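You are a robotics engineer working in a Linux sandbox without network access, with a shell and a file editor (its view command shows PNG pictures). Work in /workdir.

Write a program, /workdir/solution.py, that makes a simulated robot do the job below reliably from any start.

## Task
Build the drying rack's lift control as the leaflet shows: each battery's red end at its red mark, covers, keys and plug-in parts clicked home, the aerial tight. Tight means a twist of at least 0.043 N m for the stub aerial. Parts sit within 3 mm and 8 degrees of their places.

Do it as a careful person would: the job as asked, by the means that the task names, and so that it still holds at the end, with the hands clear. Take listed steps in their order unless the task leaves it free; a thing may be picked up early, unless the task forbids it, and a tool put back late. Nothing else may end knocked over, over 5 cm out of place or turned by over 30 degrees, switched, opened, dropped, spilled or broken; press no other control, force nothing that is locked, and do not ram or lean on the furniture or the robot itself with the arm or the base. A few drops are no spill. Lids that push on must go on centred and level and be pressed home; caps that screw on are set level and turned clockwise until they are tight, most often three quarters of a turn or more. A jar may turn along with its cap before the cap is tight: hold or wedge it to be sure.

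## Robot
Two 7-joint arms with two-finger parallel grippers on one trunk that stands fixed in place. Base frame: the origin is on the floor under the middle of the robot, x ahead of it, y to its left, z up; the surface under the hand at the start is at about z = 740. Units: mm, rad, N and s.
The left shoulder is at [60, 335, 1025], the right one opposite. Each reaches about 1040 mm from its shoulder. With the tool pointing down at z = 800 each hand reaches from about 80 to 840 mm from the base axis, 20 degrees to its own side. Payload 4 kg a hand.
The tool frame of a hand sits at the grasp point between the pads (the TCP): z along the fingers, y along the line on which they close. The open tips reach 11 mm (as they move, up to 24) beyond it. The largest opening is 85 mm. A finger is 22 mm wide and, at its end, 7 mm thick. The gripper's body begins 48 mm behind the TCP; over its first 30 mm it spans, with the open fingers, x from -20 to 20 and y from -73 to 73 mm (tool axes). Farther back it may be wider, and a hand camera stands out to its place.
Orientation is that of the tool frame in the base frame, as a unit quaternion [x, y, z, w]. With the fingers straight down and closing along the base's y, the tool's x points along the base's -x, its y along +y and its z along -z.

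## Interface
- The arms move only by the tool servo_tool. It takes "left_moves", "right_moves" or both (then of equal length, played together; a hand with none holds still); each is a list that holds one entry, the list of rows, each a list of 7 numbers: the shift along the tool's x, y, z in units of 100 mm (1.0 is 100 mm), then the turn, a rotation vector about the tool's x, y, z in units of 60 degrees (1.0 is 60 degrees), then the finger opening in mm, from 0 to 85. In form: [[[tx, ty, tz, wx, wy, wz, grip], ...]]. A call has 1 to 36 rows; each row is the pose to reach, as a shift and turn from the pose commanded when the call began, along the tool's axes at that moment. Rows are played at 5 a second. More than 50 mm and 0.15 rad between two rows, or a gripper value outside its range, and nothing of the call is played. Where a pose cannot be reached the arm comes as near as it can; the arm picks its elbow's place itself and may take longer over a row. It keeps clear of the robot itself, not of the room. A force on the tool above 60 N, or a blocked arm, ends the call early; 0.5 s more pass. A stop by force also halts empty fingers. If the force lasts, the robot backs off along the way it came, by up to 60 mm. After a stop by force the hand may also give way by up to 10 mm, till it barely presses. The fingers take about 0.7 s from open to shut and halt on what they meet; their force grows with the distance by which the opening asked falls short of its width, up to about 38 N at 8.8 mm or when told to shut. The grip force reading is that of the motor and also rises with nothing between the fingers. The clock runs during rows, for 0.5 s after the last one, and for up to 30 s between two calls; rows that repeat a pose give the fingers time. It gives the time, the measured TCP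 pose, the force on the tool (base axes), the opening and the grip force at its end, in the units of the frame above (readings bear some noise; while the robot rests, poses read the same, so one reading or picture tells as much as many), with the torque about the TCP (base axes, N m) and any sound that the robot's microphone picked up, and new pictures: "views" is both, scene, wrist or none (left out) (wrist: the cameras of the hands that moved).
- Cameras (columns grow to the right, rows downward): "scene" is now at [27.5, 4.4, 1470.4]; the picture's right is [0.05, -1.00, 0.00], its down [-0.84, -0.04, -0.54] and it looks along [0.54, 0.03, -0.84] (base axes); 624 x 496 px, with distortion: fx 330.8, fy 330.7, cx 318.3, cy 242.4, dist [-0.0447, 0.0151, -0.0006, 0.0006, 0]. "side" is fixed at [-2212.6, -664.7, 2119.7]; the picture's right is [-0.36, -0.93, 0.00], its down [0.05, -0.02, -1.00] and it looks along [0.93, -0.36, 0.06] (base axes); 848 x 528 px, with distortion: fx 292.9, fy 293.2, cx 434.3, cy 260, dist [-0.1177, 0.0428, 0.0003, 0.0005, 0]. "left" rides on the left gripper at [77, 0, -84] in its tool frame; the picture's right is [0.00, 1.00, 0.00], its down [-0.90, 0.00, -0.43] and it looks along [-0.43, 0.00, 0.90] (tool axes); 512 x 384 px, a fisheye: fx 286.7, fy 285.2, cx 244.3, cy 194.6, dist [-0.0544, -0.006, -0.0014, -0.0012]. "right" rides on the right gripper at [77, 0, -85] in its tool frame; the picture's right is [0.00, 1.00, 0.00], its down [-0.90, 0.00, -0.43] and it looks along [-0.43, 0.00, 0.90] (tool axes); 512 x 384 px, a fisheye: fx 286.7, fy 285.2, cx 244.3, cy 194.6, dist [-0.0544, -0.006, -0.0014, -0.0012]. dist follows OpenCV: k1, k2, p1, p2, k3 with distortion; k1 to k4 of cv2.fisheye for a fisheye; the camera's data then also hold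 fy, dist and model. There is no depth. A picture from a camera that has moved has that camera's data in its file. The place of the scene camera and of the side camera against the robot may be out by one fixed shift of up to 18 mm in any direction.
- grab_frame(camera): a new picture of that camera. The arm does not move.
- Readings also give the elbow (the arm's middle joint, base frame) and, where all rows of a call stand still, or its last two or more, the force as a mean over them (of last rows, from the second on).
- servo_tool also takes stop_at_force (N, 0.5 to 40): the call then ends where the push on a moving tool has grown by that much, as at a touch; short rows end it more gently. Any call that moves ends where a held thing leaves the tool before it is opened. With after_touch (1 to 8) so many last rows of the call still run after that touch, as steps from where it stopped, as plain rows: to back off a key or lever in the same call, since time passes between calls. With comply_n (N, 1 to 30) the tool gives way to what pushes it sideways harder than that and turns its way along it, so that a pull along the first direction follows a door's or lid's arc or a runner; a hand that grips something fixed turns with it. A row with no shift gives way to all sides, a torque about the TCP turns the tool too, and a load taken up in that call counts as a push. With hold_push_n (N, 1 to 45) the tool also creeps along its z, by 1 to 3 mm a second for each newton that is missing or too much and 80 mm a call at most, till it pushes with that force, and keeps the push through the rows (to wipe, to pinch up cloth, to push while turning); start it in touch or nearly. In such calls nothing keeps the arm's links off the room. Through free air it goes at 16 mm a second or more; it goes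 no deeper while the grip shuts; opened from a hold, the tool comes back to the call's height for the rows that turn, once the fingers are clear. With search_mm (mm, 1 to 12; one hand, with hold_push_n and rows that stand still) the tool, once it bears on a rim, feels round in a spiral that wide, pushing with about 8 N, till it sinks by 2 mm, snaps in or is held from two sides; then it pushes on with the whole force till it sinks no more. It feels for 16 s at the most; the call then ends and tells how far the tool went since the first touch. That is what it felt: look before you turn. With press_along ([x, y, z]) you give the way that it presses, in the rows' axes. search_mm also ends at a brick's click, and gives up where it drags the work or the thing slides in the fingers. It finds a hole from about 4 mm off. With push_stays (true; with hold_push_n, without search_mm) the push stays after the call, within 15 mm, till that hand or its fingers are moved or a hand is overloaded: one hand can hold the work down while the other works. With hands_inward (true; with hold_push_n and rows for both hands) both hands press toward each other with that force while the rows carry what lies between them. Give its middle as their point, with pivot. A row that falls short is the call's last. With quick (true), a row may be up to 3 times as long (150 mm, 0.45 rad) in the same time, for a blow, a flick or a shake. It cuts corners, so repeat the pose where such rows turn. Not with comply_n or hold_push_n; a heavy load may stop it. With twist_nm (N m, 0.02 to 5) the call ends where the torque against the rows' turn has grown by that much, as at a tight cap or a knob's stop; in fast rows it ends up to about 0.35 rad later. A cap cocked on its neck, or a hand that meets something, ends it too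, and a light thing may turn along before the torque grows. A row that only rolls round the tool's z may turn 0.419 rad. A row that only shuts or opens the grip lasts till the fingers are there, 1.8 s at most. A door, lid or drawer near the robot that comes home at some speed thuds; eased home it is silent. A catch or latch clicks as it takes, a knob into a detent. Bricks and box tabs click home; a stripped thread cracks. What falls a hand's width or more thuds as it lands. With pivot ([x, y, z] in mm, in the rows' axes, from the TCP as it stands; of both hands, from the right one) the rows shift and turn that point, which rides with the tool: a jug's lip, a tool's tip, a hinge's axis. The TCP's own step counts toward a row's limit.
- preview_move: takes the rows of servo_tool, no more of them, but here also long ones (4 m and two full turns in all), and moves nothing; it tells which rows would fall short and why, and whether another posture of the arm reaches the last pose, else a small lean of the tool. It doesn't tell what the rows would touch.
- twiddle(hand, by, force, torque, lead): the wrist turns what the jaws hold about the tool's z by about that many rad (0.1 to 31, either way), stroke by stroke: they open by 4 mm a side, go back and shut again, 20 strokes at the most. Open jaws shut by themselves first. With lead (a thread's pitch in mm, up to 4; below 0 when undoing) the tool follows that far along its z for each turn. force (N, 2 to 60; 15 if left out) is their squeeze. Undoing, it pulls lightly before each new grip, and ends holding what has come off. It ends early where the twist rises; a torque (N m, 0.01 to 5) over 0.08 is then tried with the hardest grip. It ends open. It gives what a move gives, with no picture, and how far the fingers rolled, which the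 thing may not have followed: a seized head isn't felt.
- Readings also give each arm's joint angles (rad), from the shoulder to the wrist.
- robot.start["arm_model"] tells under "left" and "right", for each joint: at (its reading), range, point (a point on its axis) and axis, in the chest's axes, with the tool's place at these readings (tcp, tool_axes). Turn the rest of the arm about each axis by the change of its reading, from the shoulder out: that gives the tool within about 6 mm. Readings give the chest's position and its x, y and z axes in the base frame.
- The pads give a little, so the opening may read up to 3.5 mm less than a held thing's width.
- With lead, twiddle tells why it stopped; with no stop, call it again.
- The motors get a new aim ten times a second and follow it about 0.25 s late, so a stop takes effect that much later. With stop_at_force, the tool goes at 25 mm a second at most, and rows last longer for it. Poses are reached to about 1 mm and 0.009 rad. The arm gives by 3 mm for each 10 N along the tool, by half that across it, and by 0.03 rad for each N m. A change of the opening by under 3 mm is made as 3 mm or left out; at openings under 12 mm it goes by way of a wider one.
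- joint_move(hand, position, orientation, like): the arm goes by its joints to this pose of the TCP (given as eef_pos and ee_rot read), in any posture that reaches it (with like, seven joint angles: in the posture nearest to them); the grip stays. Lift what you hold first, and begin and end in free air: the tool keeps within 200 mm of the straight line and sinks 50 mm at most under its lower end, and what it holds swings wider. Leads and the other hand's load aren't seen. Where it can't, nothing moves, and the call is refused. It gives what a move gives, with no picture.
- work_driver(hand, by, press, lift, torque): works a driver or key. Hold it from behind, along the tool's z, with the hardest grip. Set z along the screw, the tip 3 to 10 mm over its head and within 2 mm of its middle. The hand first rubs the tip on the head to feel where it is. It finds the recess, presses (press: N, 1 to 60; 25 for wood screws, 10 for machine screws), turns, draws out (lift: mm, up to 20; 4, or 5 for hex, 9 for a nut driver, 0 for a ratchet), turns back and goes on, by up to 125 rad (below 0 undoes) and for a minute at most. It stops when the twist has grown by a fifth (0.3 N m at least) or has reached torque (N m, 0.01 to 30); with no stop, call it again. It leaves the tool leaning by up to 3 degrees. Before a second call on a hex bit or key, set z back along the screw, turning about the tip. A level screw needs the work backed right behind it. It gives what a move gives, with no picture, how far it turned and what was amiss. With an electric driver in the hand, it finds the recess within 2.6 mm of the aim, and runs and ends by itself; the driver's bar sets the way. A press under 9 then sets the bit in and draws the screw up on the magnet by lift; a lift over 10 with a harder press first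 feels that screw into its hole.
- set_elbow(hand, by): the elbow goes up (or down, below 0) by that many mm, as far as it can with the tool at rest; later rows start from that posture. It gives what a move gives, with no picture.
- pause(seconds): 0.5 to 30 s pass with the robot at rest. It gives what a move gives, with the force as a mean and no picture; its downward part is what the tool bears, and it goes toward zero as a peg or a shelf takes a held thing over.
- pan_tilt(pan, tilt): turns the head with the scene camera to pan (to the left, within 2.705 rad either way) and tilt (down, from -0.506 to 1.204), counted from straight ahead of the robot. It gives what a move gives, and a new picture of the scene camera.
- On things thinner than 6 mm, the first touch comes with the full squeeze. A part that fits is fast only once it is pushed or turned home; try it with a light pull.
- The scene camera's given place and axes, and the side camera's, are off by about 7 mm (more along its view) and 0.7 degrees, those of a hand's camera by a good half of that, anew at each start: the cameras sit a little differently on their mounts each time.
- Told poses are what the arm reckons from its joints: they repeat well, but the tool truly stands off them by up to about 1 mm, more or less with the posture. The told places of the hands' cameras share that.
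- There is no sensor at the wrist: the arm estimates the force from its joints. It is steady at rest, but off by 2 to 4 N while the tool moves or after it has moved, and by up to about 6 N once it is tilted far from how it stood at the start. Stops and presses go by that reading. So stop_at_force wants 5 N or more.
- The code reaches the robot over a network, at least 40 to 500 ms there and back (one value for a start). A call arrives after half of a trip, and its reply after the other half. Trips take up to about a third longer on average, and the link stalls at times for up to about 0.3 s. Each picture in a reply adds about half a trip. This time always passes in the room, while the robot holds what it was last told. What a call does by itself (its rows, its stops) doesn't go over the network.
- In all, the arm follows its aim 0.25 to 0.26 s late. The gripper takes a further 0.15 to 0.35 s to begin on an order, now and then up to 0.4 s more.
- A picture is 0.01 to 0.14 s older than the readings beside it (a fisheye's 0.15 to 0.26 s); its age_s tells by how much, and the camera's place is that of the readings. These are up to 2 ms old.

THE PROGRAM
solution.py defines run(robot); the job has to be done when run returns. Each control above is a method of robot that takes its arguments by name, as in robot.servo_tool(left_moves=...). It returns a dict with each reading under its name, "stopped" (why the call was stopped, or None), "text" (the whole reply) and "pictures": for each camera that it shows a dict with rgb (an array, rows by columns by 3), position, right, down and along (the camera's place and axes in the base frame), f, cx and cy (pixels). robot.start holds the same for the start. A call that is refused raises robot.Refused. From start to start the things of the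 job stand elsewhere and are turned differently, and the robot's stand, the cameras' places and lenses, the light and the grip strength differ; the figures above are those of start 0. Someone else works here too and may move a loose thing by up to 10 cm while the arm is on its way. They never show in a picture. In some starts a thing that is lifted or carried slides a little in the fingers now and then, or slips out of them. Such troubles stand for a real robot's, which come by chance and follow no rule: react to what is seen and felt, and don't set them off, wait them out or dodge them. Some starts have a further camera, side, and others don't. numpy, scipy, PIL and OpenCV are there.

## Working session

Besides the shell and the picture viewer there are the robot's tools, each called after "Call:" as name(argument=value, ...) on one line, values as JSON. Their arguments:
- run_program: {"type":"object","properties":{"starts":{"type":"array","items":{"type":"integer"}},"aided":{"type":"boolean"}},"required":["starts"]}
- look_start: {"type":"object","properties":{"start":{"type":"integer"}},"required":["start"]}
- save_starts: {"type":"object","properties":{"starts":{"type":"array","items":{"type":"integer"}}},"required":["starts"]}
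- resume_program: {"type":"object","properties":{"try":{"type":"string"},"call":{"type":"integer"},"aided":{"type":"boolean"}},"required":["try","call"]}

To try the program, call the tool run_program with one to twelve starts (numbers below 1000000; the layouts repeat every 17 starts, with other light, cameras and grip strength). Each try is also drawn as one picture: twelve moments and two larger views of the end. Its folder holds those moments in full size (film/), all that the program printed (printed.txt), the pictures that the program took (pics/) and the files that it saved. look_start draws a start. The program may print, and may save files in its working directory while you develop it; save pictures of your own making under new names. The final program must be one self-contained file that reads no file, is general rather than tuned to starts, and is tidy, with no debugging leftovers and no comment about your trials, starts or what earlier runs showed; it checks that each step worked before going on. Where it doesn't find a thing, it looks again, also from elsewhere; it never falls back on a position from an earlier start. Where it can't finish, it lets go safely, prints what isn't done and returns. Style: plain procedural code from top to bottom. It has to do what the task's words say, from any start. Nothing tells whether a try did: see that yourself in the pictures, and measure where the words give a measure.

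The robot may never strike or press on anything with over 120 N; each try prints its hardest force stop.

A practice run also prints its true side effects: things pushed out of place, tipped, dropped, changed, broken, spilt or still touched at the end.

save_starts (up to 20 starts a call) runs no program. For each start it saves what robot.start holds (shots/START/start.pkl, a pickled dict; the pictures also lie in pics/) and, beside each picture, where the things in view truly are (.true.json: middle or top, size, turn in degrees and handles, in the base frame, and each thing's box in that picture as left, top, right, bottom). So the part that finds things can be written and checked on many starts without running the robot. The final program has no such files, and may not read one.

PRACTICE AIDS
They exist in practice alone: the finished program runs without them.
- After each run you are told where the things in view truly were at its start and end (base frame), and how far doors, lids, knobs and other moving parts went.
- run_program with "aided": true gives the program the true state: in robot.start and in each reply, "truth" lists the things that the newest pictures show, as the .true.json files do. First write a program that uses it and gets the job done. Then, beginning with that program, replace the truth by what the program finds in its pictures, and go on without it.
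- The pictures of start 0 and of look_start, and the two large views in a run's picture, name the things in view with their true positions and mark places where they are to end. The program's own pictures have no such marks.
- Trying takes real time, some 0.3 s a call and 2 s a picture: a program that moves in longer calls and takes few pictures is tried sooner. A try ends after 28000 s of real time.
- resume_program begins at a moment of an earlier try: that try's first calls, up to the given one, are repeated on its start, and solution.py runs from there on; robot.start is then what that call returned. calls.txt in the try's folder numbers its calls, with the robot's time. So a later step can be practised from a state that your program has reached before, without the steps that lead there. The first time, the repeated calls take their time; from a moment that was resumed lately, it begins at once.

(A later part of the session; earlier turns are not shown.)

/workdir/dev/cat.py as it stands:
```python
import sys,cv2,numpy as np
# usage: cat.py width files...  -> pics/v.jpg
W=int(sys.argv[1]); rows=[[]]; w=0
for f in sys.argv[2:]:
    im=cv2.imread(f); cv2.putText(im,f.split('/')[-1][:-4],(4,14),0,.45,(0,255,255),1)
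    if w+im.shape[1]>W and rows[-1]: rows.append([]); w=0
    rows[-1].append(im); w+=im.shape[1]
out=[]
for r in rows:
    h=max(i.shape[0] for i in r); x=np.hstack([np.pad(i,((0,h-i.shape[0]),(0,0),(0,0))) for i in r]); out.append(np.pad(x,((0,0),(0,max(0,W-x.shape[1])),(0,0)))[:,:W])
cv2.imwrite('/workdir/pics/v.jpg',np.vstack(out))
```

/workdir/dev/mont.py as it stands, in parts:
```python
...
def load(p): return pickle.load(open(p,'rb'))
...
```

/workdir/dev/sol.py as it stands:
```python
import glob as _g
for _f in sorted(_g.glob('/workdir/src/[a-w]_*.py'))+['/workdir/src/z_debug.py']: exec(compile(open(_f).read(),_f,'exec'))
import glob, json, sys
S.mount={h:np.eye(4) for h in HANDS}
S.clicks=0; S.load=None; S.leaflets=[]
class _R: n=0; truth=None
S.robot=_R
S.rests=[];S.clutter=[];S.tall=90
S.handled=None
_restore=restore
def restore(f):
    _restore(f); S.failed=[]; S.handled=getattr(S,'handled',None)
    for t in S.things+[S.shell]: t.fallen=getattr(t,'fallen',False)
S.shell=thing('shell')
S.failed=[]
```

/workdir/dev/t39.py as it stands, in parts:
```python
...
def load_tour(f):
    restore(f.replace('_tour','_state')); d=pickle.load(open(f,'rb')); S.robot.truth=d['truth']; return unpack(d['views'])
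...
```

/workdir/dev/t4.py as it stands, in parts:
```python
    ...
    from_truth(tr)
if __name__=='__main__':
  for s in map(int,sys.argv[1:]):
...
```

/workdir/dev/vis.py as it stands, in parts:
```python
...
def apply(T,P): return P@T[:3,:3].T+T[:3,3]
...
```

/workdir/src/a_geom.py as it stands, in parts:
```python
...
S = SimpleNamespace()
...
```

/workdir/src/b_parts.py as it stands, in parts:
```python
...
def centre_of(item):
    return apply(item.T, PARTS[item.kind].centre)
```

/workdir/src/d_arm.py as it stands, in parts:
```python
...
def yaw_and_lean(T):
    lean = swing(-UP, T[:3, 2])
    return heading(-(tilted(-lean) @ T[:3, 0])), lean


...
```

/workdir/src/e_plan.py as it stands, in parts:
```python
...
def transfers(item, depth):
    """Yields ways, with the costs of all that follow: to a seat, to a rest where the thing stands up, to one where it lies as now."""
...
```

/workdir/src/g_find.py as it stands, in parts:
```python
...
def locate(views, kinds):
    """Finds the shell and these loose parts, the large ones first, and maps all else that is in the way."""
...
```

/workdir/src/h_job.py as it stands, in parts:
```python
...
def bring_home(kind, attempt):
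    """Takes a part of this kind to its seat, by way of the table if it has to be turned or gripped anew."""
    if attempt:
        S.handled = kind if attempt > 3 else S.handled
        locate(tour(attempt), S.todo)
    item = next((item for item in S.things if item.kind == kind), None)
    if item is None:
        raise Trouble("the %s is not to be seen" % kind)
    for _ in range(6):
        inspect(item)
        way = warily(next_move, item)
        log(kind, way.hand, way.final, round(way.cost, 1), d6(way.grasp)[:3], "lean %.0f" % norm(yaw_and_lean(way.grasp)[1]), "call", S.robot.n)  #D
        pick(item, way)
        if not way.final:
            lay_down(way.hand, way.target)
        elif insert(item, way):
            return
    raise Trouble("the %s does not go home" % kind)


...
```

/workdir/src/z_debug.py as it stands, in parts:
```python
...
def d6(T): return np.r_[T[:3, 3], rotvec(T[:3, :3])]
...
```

```bash
cd /workdir; cp dev/solution_037.py solution.py; f() { grep -v '^  #\|travel\|slide\|  lag' runs/$1/log.txt | awk "/$2/,0" | grep -v "  locate \(plate\|cover\|aerial\|green\|red\|blue\|yellow\|board\|$4\) " | head -$3 | cut -c1-160; }; f 039_start68 "DROP buzzer" 48 "wheel\|radio"; echo; f 039_start82 "STEP buzzer" 50 "wheel\|radio"
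```

```text
TROUBLE DROP buzzer
  locate shell 0.49 [583.43  56.33 740.05  -0.01  -0.   -51.54]
  locate buzzer 0.27 [ 995.26 -620.71  746.99   44.55   81.77  -44.55]
  on shell buzzer 0.32 [ 608.22   30.07  760.7  -164.66   59.     40.94] ERR [ 1.2  1.8 -1.7] tilt 180
  inspect buzzer 0.29 shift [-1.56 -1.61  1.75] turn [ -9.5  -22.05 -12.42] z 23.0 ERR [-0.4  0.2  0. ] tilt 180
  dimple buzzer 1.19 0.12
buzzer right False 12.4 [609.83  31.9  782.22] lean 3 call 427
  relocate buzzer 0.43 shift [-0.11  0.38 -0.  ] turn [ 0.   -0.    0.11] z 23.0 ERR [-0.5  0.6  0. ] tilt 180
  inspect buzzer 0.66 shift [ 0.02  0.42 -0.  ] turn [ 0.   -0.   -4.48] z 9.9 ERR [-0.2  0.  -0.1] tilt 177
  dimple buzzer 1.33 0.12
buzzer left False 3.0 [369.77   0.03 767.11] lean 0 call 452
  relocate buzzer 0.50 shift [-0.06 -0.26 -0.  ] turn [0.   0.   0.09] z 9.9 ERR [-0.3 -0.2 -0.1] tilt 177
  inspect buzzer 0.67 shift [-0.49 -0.91  0.01] turn [ 0.   -0.    6.25] z 9.9 ERR [-0.6 -1.4 -0. ] tilt 180
  dimple buzzer 1.35 0.12
buzzer left False 3.0 [369.4   -1.36 767.12] lean 0 call 491
  relocate buzzer 0.59 shift [-0.09  0.32 -0.  ] turn [-0.    0.    0.27] z 9.9 ERR [-0.7 -1.  -0. ] tilt 180
  inspect buzzer 0.67 shift [ 0.23  0.21 -0.01] turn [  0.    -0.   -10.08] z 9.9 ERR [-0.  -0.3 -0.1] tilt 180
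  dimple buzzer 1.27 0.12
buzzer left False 3.0 [369.95  -0.27 767.1 ] lean 0 call 526
  relocate buzzer 0.68 shift [-0.04  0.04 -0.  ] turn [-0.    0.   -1.21] z 9.9 ERR [-0.1 -0.2 -0.1] tilt 180
  inspect buzzer 0.65 shift [-0.29 -0.5   0.02] turn [ 0.   -0.    3.28] z 9.9 ERR [-0.2 -0.2 -0. ] tilt 180
  dimple buzzer 1.37 0.12
buzzer left False 3.0 [369.76  -1.16 767.14] lean 0 call 558
  relocate buzzer 0.68 shift [ 0.23  0.22 -0.  ] turn [-0.    0.    0.65] z 9.9 ERR [-0.   0.1 -0. ] tilt 180
  inspect buzzer 0.68 shift [ 0.03 -0.24  0.01] turn [ 0.   -0.    1.15] z 9.9 ERR [ 0.4  0.3 -0. ] tilt 180
  dimple buzzer 1.37 0.12
buzzer left False 3.0 [369.41  -0.66 767.13] lean 0 call 593
  relocate buzzer 0.72 shift [ 0.02 -0.05 -0.  ] turn [ 0.   -0.   -0.07] z 9.9 ERR [ 0.4  0.3 -0. ] tilt 180
TROUBLE the buzzer does not go home
  locate shell 0.45 [583.41  56.3  740.05  -0.     0.01 -51.56]
  locate buzzer 0.56 [ 374.16   -3.19  746.97 -106.69   34.6   106.69]
  inspect buzzer 0.63 shift [-0.31 -0.47 -2.09] turn [-50.25 -74.68   3.14] z 9.9 ERR [-0.2  0.3 -0.1] tilt 180
  dimple buzzer 1.22 0.12
buzzer left False 3.0 [369.81  -0.72 767.1 ] lean 0 call 671
  relocate buzzer 0.68 shift [ 0.34  0.06 -0.  ] turn [ 0.   -0.   -0.56] z 9.9 ERR [ 0.1  0.3 -0.1] tilt 180
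  inspect buzzer 0.62 shift [0.65 0.23 0.  ] turn [ 0.   -0.    5.93] z 9.9 ERR [ 0.4 -0.1 -0. ] tilt 180
  dimple buzzer 1.23 0.12
buzzer left False 3.0 [370.42  -1.05 767.12] lean 0 call 708
  relocate buzzer 0.68 shift [ 0.18  0.13 -0.  ] turn [ 0.   -0.   -0.23] z 9.9 ERR [ 0.6  0.1 -0.1] tilt 180
  inspect buzzer 0.69 shift [-0.05  0.08  0.02] turn [ 0.   -0.   -3.19] z 9.9 ERR [ 0.5 -0.1 -0. ] tilt 180
  dimple buzzer 1.36 0.12
buzzer left False 3.0 [369.49  -0.06 767.13] lean 0 call 742
  relocate buzzer 0.74 shift [-0.   -0.18 -0.  ] turn [0.   0.   0.08] z 9.9 ERR [ 0.5 -0.2 -0. ] tilt 180
  inspect buzzer 0.65 shift [-0.11  0.09  0.03] turn [ 0.   -0.    3.41] z 9.9 ERR [ 0.1  0.4 -0. ] tilt 180
  dimple buzzer 1.39 0.12
buzzer left False 3.0 [369.12  -0.55 767.14] lean 0 call 776
  relocate buzzer 0.63 shift [ 0.04 -0.01 -0.  ] turn [ 0.    0.   -0.87] z 9.9 ERR [ 0.2  0.4 -0. ] tilt 180
  inspect buzzer 0.62 shift [0.13 0.21 0.02] turn [ 0.   -0.   -2.33] z 9.9 ERR [ 0.3  0.3 -0. ] tilt 180

STEP buzzer 415
  inspect buzzer 0.63 shift [-0.81  0.22  0.02] turn [ 0.   -0.   -1.73] z 0.0 ERR [ 0.2 -1.3 -0. ] tilt 0
  dimple buzzer 0.12 -0.29
buzzer right True 2.6 [337.16   5.67 766.94] lean 0 call 419
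  relocate buzzer 0.61 shift [ 0.17 -0.15 -0.  ] turn [-0.   -0.    1.62] z 0.0 ERR [ 0.3 -1.5 -0. ] tilt 0
  hold buzzer 0.36 shift [ 0.02 -0.04  0.  ] turn [-0.01  0.08  0.  ] z 0.0 ERR [-0.2 -1.3 -0. ] tilt 0
TROUBLE the buzzer slipped out
  locate shell 0.49 [568.87  35.85 740.07  -0.01  -0.   -47.02]
  locate buzzer 0.54 [ 429.07   13.62  746.97 -106.65   34.65  106.65]
  inspect buzzer 0.63 shift [-0.09  0.04 -2.09] turn [-53.83 -72.13  -1.16] z 9.9 ERR [-0.1 -0.4 -0.1] tilt 180
  dimple buzzer 1.43 0.12
buzzer left False 2.9 [424.93  16.59 767.1 ] lean 0 call 485
  relocate buzzer 0.75 shift [ 0.25 -0.23 -0.  ] turn [ 0.    0.   -0.62] z 9.9 ERR [ 0.2 -0.6 -0.1] tilt 180
  inspect buzzer 0.63 shift [ 0.74 -0.83  0.04] turn [ 0.    0.   -9.36] z 9.9 ERR [ 0.8 -1.3 -0. ] tilt 180
  dimple buzzer 1.34 0.12
buzzer left False 2.9 [424.77  -3.34 767.16] lean 0 call 525
  relocate buzzer 0.71 shift [-0.01 -0.08 -0.  ] turn [ 0.    0.   -0.13] z 9.9 ERR [ 0.8 -1.4 -0. ] tilt 180
  inspect buzzer 0.64 shift [ 0.22 -0.39  0.  ] turn [ 0.   -0.   -0.57] z 9.9 ERR [ 0.3 -1.3 -0. ] tilt 180
  dimple buzzer 1.42 0.12
buzzer left False 2.9 [424.25  -3.33 767.12] lean 0 call 559
  relocate buzzer 0.68 shift [ 0.24  0.21 -0.  ] turn [ 0.  -0.  -0.1] z 9.9 ERR [ 0.5 -1.1 -0. ] tilt 180
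  inspect buzzer 0.61 shift [-0.22 -0.44  0.01] turn [ 0.   -0.    0.08] z 9.9 ERR [ 0.2 -0.6 -0. ] tilt 180
  dimple buzzer 1.48 0.12
buzzer left False 2.9 [424.22  -3.58 767.12] lean 0 call 604
  relocate buzzer 0.74 shift [ 0.61 -0.23 -0.  ] turn [0.   0.   0.01] z 9.9 ERR [ 0.8 -0.8 -0. ] tilt 180
  inspect buzzer 0.62 shift [ 0.37 -0.17  0.03] turn [ 0.   -0.   -3.14] z 9.9 ERR [ 0.6 -0.6 -0. ] tilt 180
  dimple buzzer 1.45 0.12
buzzer left False 2.9 [424.63  -2.56 767.14] lean 0 call 639
  relocate buzzer 0.69 shift [ 0.13  0.05 -0.  ] turn [-0.   -0.   -0.49] z 9.9 ERR [ 0.8 -0.5 -0. ] tilt 180
TROUBLE the buzzer slipped out
  locate shell 0.48 [568.77  36.   740.08  -0.01  -0.   -47.09]
  locate buzzer 0.66 [426.43  40.36 748.05 121.07  40.83 -94.43]
  inspect buzzer 0.68 shift [ 0.29  0.67 -1.87] turn [ 42.4  -62.52  -3.25] z 9.9 ERR [-0.2 -0.8 -0. ] tilt 180
  dimple buzzer 1.35 0.12
buzzer left False 2.9 [422.81  38.18 767.14] lean 0 call 711
  relocate buzzer 0.72 shift [ 0.3  -0.12 -0.  ] turn [ 0.   -0.   -0.08] z 9.9 ERR [ 0.1 -0.9 -0. ] tilt 180
  inspect buzzer 0.59 shift [-0.47  0.22 -0.  ] turn [0.   0.   3.35] z 9.9 ERR [ 1.  -0.1 -0.1] tilt 177
  dimple buzzer 1.31 0.12
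buzzer left False 2.9 [437.99  39.87 767.11] lean 0 call 751
  relocate buzzer 0.71 shift [ 0.23 -0.37 -0.  ] turn [ 0.    0.   -0.14] z 9.9 ERR [ 1.2 -0.5 -0.1] tilt 177
  inspect buzzer 0.66 shift [-0.23  0.32  0.  ] turn [ 0.   -0.   12.01] z 9.9 ERR [ 0.5 -1.  -0. ] tilt 180
  dimple buzzer 1.37 0.12
buzzer left False 2.9 [438.51  40.   767.12] lean 0 call 782
  relocate buzzer 0.76 shift [ 0.04 -0.13 -0.  ] turn [ 0.   -0.    0.09] z 9.9 ERR [ 0.6 -1.1 -0. ] tilt 180
  inspect buzzer 0.64 shift [ 0.39 -0.17  0.03] turn [-0.   0.   4.7] z 9.9 ERR [ 0.7 -0.9 -0. ] tilt 180
  dimple buzzer 1.40 0.12
buzzer left False 2.9 [438.7   39.12 767.15] lean 0 call 817
  relocate buzzer 0.68 shift [ 0.17 -0.24 -0.  ] turn [-0.    0.   -0.53] z 9.9 ERR [ 0.9 -1.1 -0. ] tilt 180
  inspect buzzer 0.68 shift [ 0.21 -0.66  0.03] turn [ 0.   -0.    3.98] z 9.9 ERR [ 0.3 -0.9 -0. ] tilt 180
  dimple buzzer 1.39 0.12
```

```bash
cd /workdir/dev; export OMP_NUM_THREADS=1 OPENBLAS_NUM_THREADS=1; cat > t55.py <<'E'
from sol import *
import os, sol
class R: n=0; truth=None
def at(f):
    "state at an inspect file"
    n=int(os.path.basename(f).split('_')[0]); D=os.path.dirname(f)
    st=max((int(os.path.basename(g).split('_')[0]),g) for g in glob.glob(D+'/*_state.pkl') if int(os.path.basename(g).split('_')[0])<n)[1]
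    from t39 import load_tour
    views=load_tour(st.replace('_state','_tour')); l=sol.log; sol.log=lambda *a:0; locate(views,S.todo); sol.log=l
    d=pickle.load(open(f,'rb')); it=min((t for t in S.things if t.kind==d['kind']),key=lambda t:norm(t.T[:3,3]-d['T'][:3,3])); it.T=d['T']; S.load=None
    return it
if __name__=='__main__':
  for f in sys.argv[1:]:
    it=at(f); print(f,d6(it.T),it.fallen,it.T[2,2],'desk',apply(inv(S.desk),centre_of(it)),S.foot,'shell',apply(inv(S.shell.T),centre_of(it)))
    for S.tall in (90,15):
      t0=time.time()
      for w in transfers(it,2): print('  ',S.tall,w.hand,w.final,np.round(w.costs),'lean %.0f'%norm(yaw_and_lean(w.grasp)[1]),'rel %.0f'%norm(yaw_and_lean(w.release)[1]),'target zz %.1f'%w.target[2,2])
      print('  %.0fs'%(time.time()-t0))
E
python3 t55.py ../runs/039_start68/452_inspect_buzzer.pkl $(ls ../runs/039_start73/*inspect_radio.pkl | tail -1) $(ls ../runs/039_start82/*inspect_radio.pkl | tail -1)
```

```text
../runs/039_start68/452_inspect_buzzer.pkl [369.77   0.03 749.9  -52.36 172.22   0.  ] True -0.9999999999924819 desk [261.44  60.67   4.9 ] 316.78383797157335 shell [ -88.8  -202.32    4.83]
   90 left False [8.] lean 0 rel 0 target zz -1.0
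   90 left False [8.] lean 0 rel 0 target zz -1.0
   90 left False [8.] lean 0 rel 0 target zz -1.0
   90 left False [8.] lean 0 rel 0 target zz -1.0
   90 left False [8.] lean 0 rel 0 target zz -1.0
   90 left False [8.] lean 0 rel 0 target zz -1.0
   90 left False [8.] lean 0 rel 0 target zz -1.0
   90 left False [8.] lean 0 rel 0 target zz -1.0
   90 left False [8.] lean 0 rel 0 target zz -1.0
   90 left False [8.] lean 0 rel 0 target zz -1.0
  1s
   15 left False [8.] lean 0 rel 0 target zz -1.0
   15 left False [8.] lean 0 rel 0 target zz -1.0
   15 left False [8.] lean 0 rel 0 target zz -1.0
   15 left False [8.] lean 0 rel 0 target zz -1.0
   15 left False [8.] lean 0 rel 0 target zz -1.0
   15 left False [8.] lean 0 rel 0 target zz -1.0
   15 left False [8.] lean 0 rel 0 target zz -1.0
   15 left False [8.] lean 0 rel 0 target zz -1.0
   15 left False [8.] lean 0 rel 0 target zz -1.0
   15 left False [8.] lean 0 rel 0 target zz -1.0
  1s
../runs/039_start73/945_inspect_radio.pkl [621.04  27.26 740.02  -0.    -0.   -17.58] True 0.9999999999595849 desk [419.86 308.51   4.72] 316.78383797157335 shell [39.19 75.15  4.68]
  0s
  0s
../runs/039_start82/2005_inspect_radio.pkl [ 642.85   66.54  740.02   -0.     -0.   -137.29] True 0.999999999878902 desk [407.51 303.62   4.72] 319.61226509631956 shell [27.87 74.94  4.69]
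  0s
  0s
```

```bash
cd /workdir; f() { grep -v '^  #\|travel\|slide\|  lag' runs/$1/log.txt | awk "/$2/,0" | grep -v "  locate \(plate\|cover\|aerial\|green\|red\|blue\|yellow\|board\|$4\) " | head -$3 | cut -c1-160; }; f 039_start76 "DROP battery" 16 "wheel\|radio\|buzzer"; echo; f 039_start84 "DROP wheel" 40 "radio"; python3 dev/cat.py 1600 $(ls runs/039_start73/*inspect_radio.jpg | tail -1) $(ls runs/039_start82/*inspect_radio.jpg | tail -1)
```

```text
TROUBLE DROP battery
  locate shell 0.44 [633.11  24.59 740.02  -0.     0.   -45.03]
  locate battery 0.66 [ 567.69  177.25  748.65 -102.26   26.33  106.16]
  locate battery 0.12 [ 544.16 -196.51  746.94   35.26   84.9   -35.26]
  on shell battery 0.56 [ 578.12   60.96  758.29 -108.24   49.68   93.54] ERR [ 1.1 -1.   1.3] tilt 8
  inspect battery 0.45 shift [ 0.09 -0.02 -0.15] turn [-0.16  1.14  0.6 ] z 8.5 ERR [ 1.8 -0.8 -0.5] tilt 44
battery left True 12.1 [566.28 171.78 769.81] lean 15 call 134
  relocate battery 0.42 shift [-0.63  0.7  -0.  ] turn [-0.   -0.   -1.29] z 8.5 ERR [ 1.2 -0.1 -0.5] tilt 44
  hold battery 0.65 shift [-0.39 -0.01  0.03] turn [-0.02  0.33  0.08] z 8.5 ERR [ 0.   0.3 -0.5] tilt 46
  hold battery 0.64 shift [ 0.01 -0.37 -0.51] turn [-0.02  0.1  -0.31] z 45.8 ERR [ 0.4 -0.3 -0.2] tilt 51
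  relocate shell 0.46 shift [-0.77  0.34 -0.02] turn [-0.    0.   -0.03] z 0.0 ERR [-0.7 -0.1  0.5] tilt 0
  engage battery [0. 0.] [ 2.63 -0.09 13.6 ] 0
  engage battery [0. 0.] [ 0.93  0.01 13.7 ] 0
  engage battery [-0.25  0.  ] [ 0.23 -0.59 13.8 ] 0
  engage battery [-0.25  0.25] [ 0.23  0.01 13.8 ] 0
  hold battery 0.59 shift [ 0.01 -0.04  0.26] turn [-0.02  0.22 -0.22] z 45.4 ERR [ 0.8  0.3 -0.6] tilt 52

TROUBLE DROP wheel
  locate shell 0.57 [584.39  51.98 739.99  -0.     0.   -48.03]
  locate wheel 0.29 [1116.56 -382.26  749.96   86.43   56.32  -86.43]
  on shell wheel 0.31 [ 592.06   63.27  782.46 -169.39   47.74   11.33] ERR [-22.7  63.    0.3] tilt 180
  inspect wheel 0.25 shift [-0.36  0.35  0.58] turn [-0.83 -6.   -0.63] z 43.1 ERR [-23.1  63.3   0.9] tilt 180
  dimple wheel 0.12 0.12
wheel left False 16.8 [581.91  48.05 795.96] lean 49 call 853
  relocate wheel 0.33 shift [-0.17  0.86 -0.  ] turn [ 0.   -0.   -1.62] z 43.1 ERR [-23.2  64.2   0.9] tilt 180
TROUBLE the wheel slipped out
  locate shell 0.13 [ 523.7    83.23  740.07    0.     -0.   -165.73]
  locate wheel 0.62 [634.43 -80.21 740.05   0.    -0.   -29.37]
  inspect wheel 0.60 shift [ 0.4   0.63 -0.08] turn [160.47 -81.53   0.  ] z 14.4 ERR [-0.2  0.4  0.2] tilt 0
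  dimple wheel -0.00 0.12
wheel right True 3.3 [634.83 -79.59 768.2 ] lean 0 call 919
  relocate wheel 0.55 shift [-0.43  0.32 -0.  ] turn [0.   0.   1.42] z -0.0 ERR [-0.6  0.7  0.2] tilt 0
  hold wheel 0.48 shift [-0.25 -0.25  0.  ] turn [ 0.04  0.09 -0.01] z -0.0 ERR [-0.7  1.  -0.8] tilt 0
  hold wheel 0.55 shift [-0.16 -0.02  0.09] turn [ 0.04 -0.25  0.  ] z 55.5 ERR [ 0.  -0.5 -0.3] tilt 0
  relocate shell 0.06 shift [-0.03  0.92 -0.  ] turn [ 0.    0.   -2.88] z 0.1 ERR [-0.3 -4.8 -8.4] tilt 17
TROUBLE the shell is not where it was
  locate shell 0.13 [ 523.77   88.37  740.05   -0.      0.   -170.26]
  locate wheel 0.66 [515.5  -22.09 740.01  -0.    -0.   -27.88]
  inspect wheel 0.62 shift [-0.01 -0.3  -0.03] turn [157.16 -87.75   0.  ] z 14.4 ERR [-0.5 -0.4  0.2] tilt 0
  dimple wheel 0.01 0.12
wheel left True 2.9 [515.5  -22.39 768.22] lean 0 call 990
  relocate wheel 0.58 shift [ 0.71 -0.5  -0.  ] turn [ 0.  -0.  -0.4] z -0.0 ERR [ 0.2 -0.9  0.2] tilt 0
  hold wheel 0.40 shift [-0.11 -0.24 -0.  ] turn [ 0.01  0.54 -0.01] z -0.0 ERR [ 0.2 -0.4 -0.8] tilt 0
  hold wheel 0.52 shift [-0.18  0.01 -2.48] turn [ 0.06  0.05 -0.01] z 59.1 ERR [-0.2 -0.5 -0.7] tilt 0
  relocate shell 0.14 shift [0.76 1.01 0.  ] turn [ 0.   -0.    1.55] z 0.1 ERR [ 0.5  0.4 -8.4] tilt 17
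  engage wheel [0. 0.] [ 0.36 -0.14 11.91] 0
  engage wheel [-0.25  0.25] [ 0.16  0.06 11.51] 0
  engage wheel [-0.75  0.  ] [-0.84 -0.24 11.41] 0
  engage wheel [-0.25  0.75] [-0.64  0.26 11.81] 0
  hold wheel 0.54 shift [-0.07  0.06  0.07] turn [ 0.03  0.13 -0.01] z 56.6 ERR [ 0.7  0.  -0.2] tilt 1
  relocate shell 0.14 shift [1.57 0.36 0.  ] turn [ 0.   -0.    0.37] z 0.1 ERR [ 2.1  0.7 -7.4] tilt 16
  engage wheel [0.25 1.  ] [ 0.97  0.84 11.85] 0
  engage wheel [ 0. -1.] [ 0.47 -0.96 11.45] 0
  engage wheel [-0.25  1.  ] [ 0.37  0.24 11.35] 0
  engage wheel [-0.25  1.25] [ 0.07  1.04 11.15] 0
  hold wheel 0.53 shift [-0.03  0.06  0.55] turn [-0.02  0.23 -0.02] z 56.9 ERR [-0.3 -0.7 -0.9] tilt 0
  relocate shell 0.13 shift [ 0.02 -0.38  0.  ] turn [-0.   -0.    0.36] z 0.1 ERR [ 2.1  0.4 -7.4] tilt 16
```

View /workdir/pics/v.jpg

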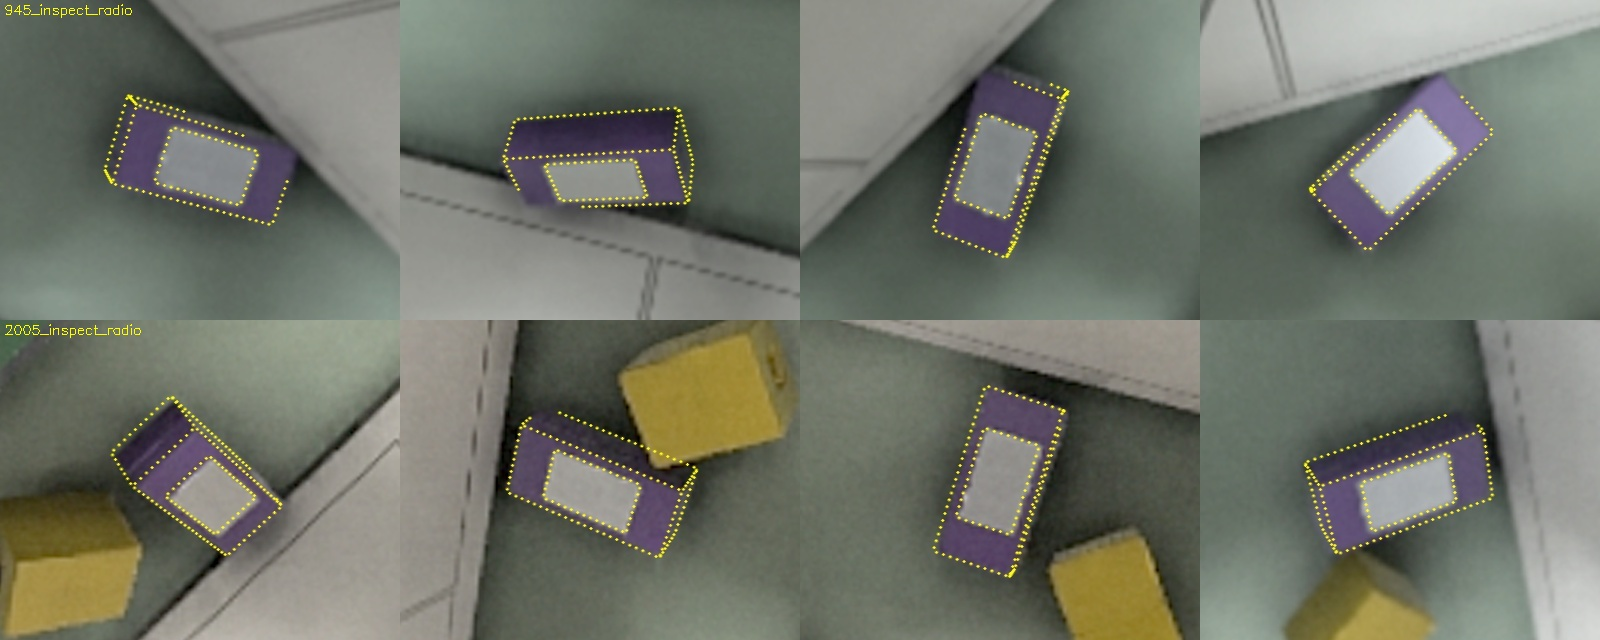

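```bash
cd /workdir; ls; wc -l src/*.py; cat build.sh
```

```text
build.sh
dev
pics
runs
shots
solution.py
src
src_old1
src_old2
src_old3
src_old4
src_old5
start0
  161 src/a_geom.py
   99 src/b_parts.py
  159 src/c_vision.py
  128 src/d_arm.py
  305 src/e_plan.py
   97 src/f_room.py
  372 src/g_find.py
  265 src/h_job.py
   95 src/x0_common.py
    8 src/x1_exp.py
   23 src/x2_exp.py
   13 src/x3_exp.py
    7 src/x4_exp.py
   23 src/x5_exp.py
   14 src/x6_exp.py
   14 src/x7_exp.py
  110 src/z_debug.py
 1893 total
#!/bin/bash
# usage: build.sh file...   (concatenates src files into solution.py)
cd /workdir; cat $(for f in "$@"; do ls src/$f*.py; done) > solution.py; python3 -c "import ast;ast.parse(open('solution.py').read())"
```

```bash
cd /workdir; cat src/a_geom.py src/b_parts.py
```

```text
"""Builds the lift control of the drying rack as its leaflet shows.

Frames are 4 x 4 matrices, lengths mm, angles degrees.  Things are found with
the hand cameras and located by fitting the edges of small solid models.
"""
from contextlib import suppress
from functools import cache
from heapq import heappop, heappush
from itertools import cycle, islice, product
from types import SimpleNamespace

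import cv2
import numpy as np
from numpy.linalg import inv, norm
from scipy.spatial.transform import Rotation

HANDS = ("left", "right")
SIDE = {"left": 1, "right": -1}
UP = np.array([0.0, 0.0, 1.0])
DOWN = np.diag([-1.0, 1.0, -1.0])
S = SimpleNamespace()


class Trouble(Exception):
    """A step did not work."""


# ---------------------------------------------------------------- geometry

def unit(v):
    return v / np.maximum(norm(v, axis=-1, keepdims=True), 1e-9)


def wrap(angle, period=360):
    return (angle + period / 2) % period - period / 2


def turn(axis, angle):
    c, s = np.cos(np.radians(angle)), np.sin(np.radians(angle))
    return np.roll(np.array([[1, 0, 0], [0, c, -s], [0, s, c]]), "xyz".index(axis), (0, 1))


def frame(place=(0, 0, 0), axes=np.eye(3)):
    T = np.eye(4)
    T[:3, 3], T[:3, :3] = place, axes
    return T


def flat(x, y, z, yaw=0):
    return frame((x, y, z), turn("z", yaw))


def tilted(vector):
    """The axes after a turn by this rotation vector."""
    return cv2.Rodrigues(np.radians(vector, dtype=float))[0]


def nudge(d):
    """The frame of a shift and a rotation vector."""
    return frame(d[:3], tilted(d[3:]))


def rotvec(R):
    return Rotation.from_matrix(R).as_rotvec(degrees=True)


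def apply(T, points):
    return points @ T[:3, :3].T + T[:3, 3]


def raised(T, dz):
    return frame(UP * dz) @ T


def heading(v):
    return np.degrees(np.arctan2(v[1], v[0]))


def between(a, b):
    return np.degrees(np.arccos(np.clip(unit(a) @ unit(b), -1, 1)))


def swing(a, b):
    """The shortest turn that takes direction a to b, as a rotation vector."""
    return unit(np.cross(a, b)) * between(a, b)


def rect(x, y, a, b):
    return np.array([x, y]) + np.array([[-a, -b], [a, -b], [a, b], [-a, b]]) / 2


def disc(x, y, d):
    t = np.arange(20) * np.pi / 10
    return np.array([x, y]) + 0.503 * d * np.stack([np.cos(t), np.sin(t)], 1)


def solid(low, high, z0, z1, colour):
    """A convex piece between two outlines: corners, face normals and edges."""
    n = len(low)
    V = np.vstack([np.c_[low, np.full(n, z0)], np.c_[high, np.full(n, z1)]]).astype(float)
    i, j = np.arange(n), (np.arange(n) + 1) % n
    N = np.vstack([unit(np.cross(V[j] - V[i], V[i + n] - V[i])), -UP, UP])
    lines = [line for a, b in zip(i, j)
             for line in ((a, b, a, n, False), (a + n, b + n, a, n + 1, False), (b, b + n, a, b, n > 8))]
    return SimpleNamespace(V=V, N=N, lines=lines, colour=colour, solid=True, round=n > 8,
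                           middle=frame((V.min(0) + V.max(0)) / 2), halves=np.ptp(V, axis=0) / 2)


def box(x, y, a, b, z0, z1, colour=None):
    return solid(rect(x, y, a, b), rect(x, y, a, b), z0, z1, colour)


def rod(x, y, d, z0, z1, colour=None, top=None):
    return solid(disc(x, y, d), disc(x, y, top or d), z0, z1, colour)


def mark(outline, z, colour=None, facing=1):
    """A flat patch on a surface."""
    n = len(outline)
    return SimpleNamespace(V=np.c_[outline, np.full(n, z)], N=facing * UP[None], colour=colour, solid=False,
                           middle=np.eye(4), lines=[(a, (a + 1) % n, 0, 0, False) for a in range(n)])


def placed(pieces, T):
    return [SimpleNamespace(**{**vars(p), "V": apply(T, p.V), "N": p.N @ T[:3, :3].T, "middle": T @ p.middle})
            for p in pieces]


def model(pieces, step=1.5):
    """Points along the edges of the pieces, with their direction and the normals on either side."""
    rows = []
    for p in pieces:
        for a, b, f, g, smooth in p.lines:
            d = p.V[b] - p.V[a]
            n = max(1, int(norm(d) / step + 0.137))
            t = (np.arange(n)[:, None] + 0.5) / n
            rows.append(np.c_[p.V[a] + t * d, np.tile(np.r_[unit(d), p.N[f], p.N[g], smooth], (n, 1))])
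    M = np.vstack(rows)
    return SimpleNamespace(pieces=pieces, P=M[:, :3], along=M[:, 3:6], N1=M[:, 6:9], N2=M[:, 9:12],
                           smooth=M[:, 12] > 0)


def hidden(pieces, eye, points):
    """Which points lie behind one of the pieces, seen from the eye."""
    out, rays = np.zeros(len(points), bool), (points - eye).T.copy()
    for p in pieces:
        if p.solid:
            room = (p.N @ p.V.T).max(1) - 0.08 - p.N @ eye
            rate = p.N @ rays
            t = room[:, None] / np.where(rate == 0, 1e-9, rate)
            out |= np.where(rate < 0, t, 0).max(0) < np.minimum(np.where(rate >= 0, t, 1).min(0), 0.9975)
    return out


def visible(m, eye):
    """The indices of the model's edge points that the eye sees."""
    ray = unit(eye - m.P)
    a, b = (m.N1 * ray).sum(1), (m.N2 * ray).sum(1)
    i = np.flatnonzero(np.where(m.smooth, (a > 0) != (b > 0), np.maximum(a, b) > 0.02))
    return i[~hidden(m.pieces, eye, m.P[i])]


# ---------------------------------------------------------------- the parts
# Each part's z points up as it is built in, from its lower face.  A battery's
# z runs from its middle to its red end.

BAY_X, SLOT_Y = -65.5, 12.5
KEY_X, KEY_Y = {"green": -36, "red": -12, "blue": 12, "yellow": 36}, -11.5
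BOARD_X = 35.5
FLAT, TOPPLED = np.eye(3), turn("y", 90)


def shell_pieces():
    floor = box(0, 0, 200, 58, 0, 4, "grey")
    floor.lines = []
    pieces = [floor, box(-30.2, 0, 2.8, 52, 4, 10, "grey")]
    for k in (-1, 1):
        y = k * SLOT_Y
        pieces += [box(0, k * 27.5, 200, 3, 0, 10, "grey"), box(k * 98.5, 0, 3, 52, 0, 10, "grey")]
        for j in (-1, 1):
            pieces += [box(BAY_X + j * 27.1, y, 1.8, 7.7, 4, 17, "grey"),
                       box(BAY_X + j * 14.1, y, 5.7, 20, 4, 8, "grey"),
                       mark(rect(BAY_X + j * 5.05, y, 10.1, 13.1), 4.3, "red" if j == k else "white")]
            pieces += [box(BAY_X + j * 17.1, y + i * 9.1, 5.7, 2.8, 4, 15.3, "grey") for i in (-1, 1)]
    for x, y in ((-56.2, 16.6), (-56.2, -16.6), (56.2, -16.6)):
        pieces += [rod(BOARD_X + x, y, 9, 4, 10, "grey"), rod(BOARD_X + x, y, 4.1, 10, 16.1, "grey")]
    return pieces + [rod(BOARD_X + 56.2, 16.6, 9, 4, 10, "grey"), rod(BOARD_X, 0, 9, 4, 10, "grey")]


def board_pieces():
    pieces = [box(0, 0, 122, 49, 0, 3, "green")]
    for x in KEY_X.values():
        pieces += [box(x, KEY_Y, 9.8, 9.8, 3, 7.8, "black"), box(x, KEY_Y, 4.5, 4.5, 7.8, 16.1, "white")]
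    pieces += [mark(disc(x, y, 5.3), 3) for x, y in ((-56.2, 16.6), (-56.2, -16.6), (56.2, -16.6))]
    pieces += [rod(x, 12.5, 2.8, 3, 7) for x in (-17, 1, 21)]
    return pieces + [rod(-40, 12.5, 9.8, 3, 15.8, "yellow"), rod(-40, 12.5, 6, 15.8, 24.5, "yellow"),
                     rod(47, 12.5, 11, 3, 11), rod(47, 12.5, 5.6, 11, 24.7)]


def plate_pieces():
    pieces = [box(0, 0, 129.8, 58, 0, 17.5, "white"),
              mark(disc(-40, 12.5, 12.2), 17.5, "black"), mark(disc(47, 12.5, 8.8), 17.5, "black")]
    for colour, x in KEY_X.items():
        pieces += [mark(rect(x, KEY_Y, 18, 18), 17.5, "black"), mark(rect(x, -24.5, 15.5, 4.2), 17.5, colour)]
    return pieces


def part(pieces, seats=(), lows=(), entry=0.0, centre=None, lies=(FLAT,), falls=(), aside=0.0):
    """seats: its frames in the shell; lows: finger tip heights over its lower side;
    entry: the height over the seat at which it meets its pins; lies: the ways it can lie;
    falls: further ways after a fall; aside: how far from its middle, along y, there is room to press on it."""
    corners, body = np.vstack([p.V for p in pieces]), pieces[0].V
    size = np.ptp(body, axis=0)
    return SimpleNamespace(pieces=pieces, model=model(pieces, 2.5 if size.max() > 60 else 1.2), seats=seats,
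                           lows=lows, entry=entry, aside=aside, round=len(body) > 8, size=size, body=body,
                           centre=body.mean(0) if centre is None else np.array(centre),
                           low=corners.min(0), high=corners.max(0), lies=lies, falls=falls)


def seats(x, y, z, ways):
    return [flat(x, y, z, yaw) for yaw in np.arange(ways) * 360 / ways]


PARTS = {
    "shell": part(shell_pieces()),
    "battery": part([rod(0, 0, 13.8, -24.7, 8.7, "black"), rod(0, 0, 13.8, 8.7, 24.7, "red")],
                    [flat(BAY_X, SLOT_Y * k, 15, 90 - 90 * k) @ frame(axes=turn("x", spin) @ turn("y", 90))
                     for k in (1, -1) for spin in (0, -12, 12)], (4.5,), 8.5, (0, 0, 0), [TOPPLED]),
    "board": part(board_pieces(), seats(BOARD_X, 0, 10, 1), (-0.6,), 6, aside=2),
    "radio": part([box(0, 0, 29.6, 13.8, 0, 9.4, "purple"), mark(rect(0, 0, 15.9, 9.9), 9.4, "white")],
                  seats(BOARD_X - 8, 12.5, 13, 2), (2.5, 0.5), 6, falls=[turn("x", a) for a in (90, 180, 270)]),
    "buzzer": part([rod(0, 0, 13.9, 0, 7.7, "black"), rod(0, 0, 13.9, 7.7, 9.9, "black", 11.6), mark(disc(0, 0, 2.4), 9.9)],
                   seats(BOARD_X + 21, 12.5, 13, 12), (2.5, 0.5), 6, (0, 0, 5), falls=[TOPPLED]),
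    "cover": part([box(0, 0, 69, 58, 0, 17.5, "white")], seats(BAY_X, 0, 10, 2), (6,), 7),
    "plate": part(plate_pieces(), seats(BOARD_X - 0.2, 0, 10, 1), (6,), 10, aside=6),
    "aerial": part([rod(0, 0, 18.2, 0, 16.5, "grey"), rod(0, 0, 18.2, 16.5, 22.3, "grey", 9.8),
                    rod(0, 0, 9.8, 22.3, 45.5, "grey", 8.5), rod(0, 0, 8.5, 45.5, 48.6, "grey", 4.5)],
                   seats(BOARD_X - 40, 12.5, 28, 12), (3,), 8, (0, 0, 10.5), [turn("y", 99), FLAT]),
    "wheel": part([rod(0, 0, 19.8, 0, 13.4, "black"), rod(0, 0, 19.8, 13.4, 14.4, "black", 18)],
                  seats(BOARD_X + 47, 12.5, 28, 12), (4,), 7, (0, 0, 7.2), [FLAT, TOPPLED]),
    **{colour: part([box(0, 0, 15.8, 15.8, 0, 20.8, colour), mark(rect(0, 0, 5.1, 5.1), 0, "black", -1)],
                    seats(BOARD_X + x, KEY_Y, 18, 4), (2.5, 7, 11.5), 9, lies=[TOPPLED, FLAT]) for colour, x in KEY_X.items()},
}
SOCKETED = ("buzzer", "wheel", *KEY_X)
ORDER = ("battery", "battery", "board", "buzzer", "radio", "cover", "plate", "aerial", "wheel",
         "green", "yellow", "red", "blue")


def thing(kind, T=None, fallen=False):
    """A part in the room; a fallen one may lie any way round, on anything."""
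    return SimpleNamespace(kind=kind, T=T, fallen=fallen, pieces=PARTS[kind].pieces, model=PARTS[kind].model)


def lies(item):
    return [*PARTS[item.kind].lies, *PARTS[item.kind].falls * item.fallen]


def centre_of(item):
    return apply(item.T, PARTS[item.kind].centre)
```

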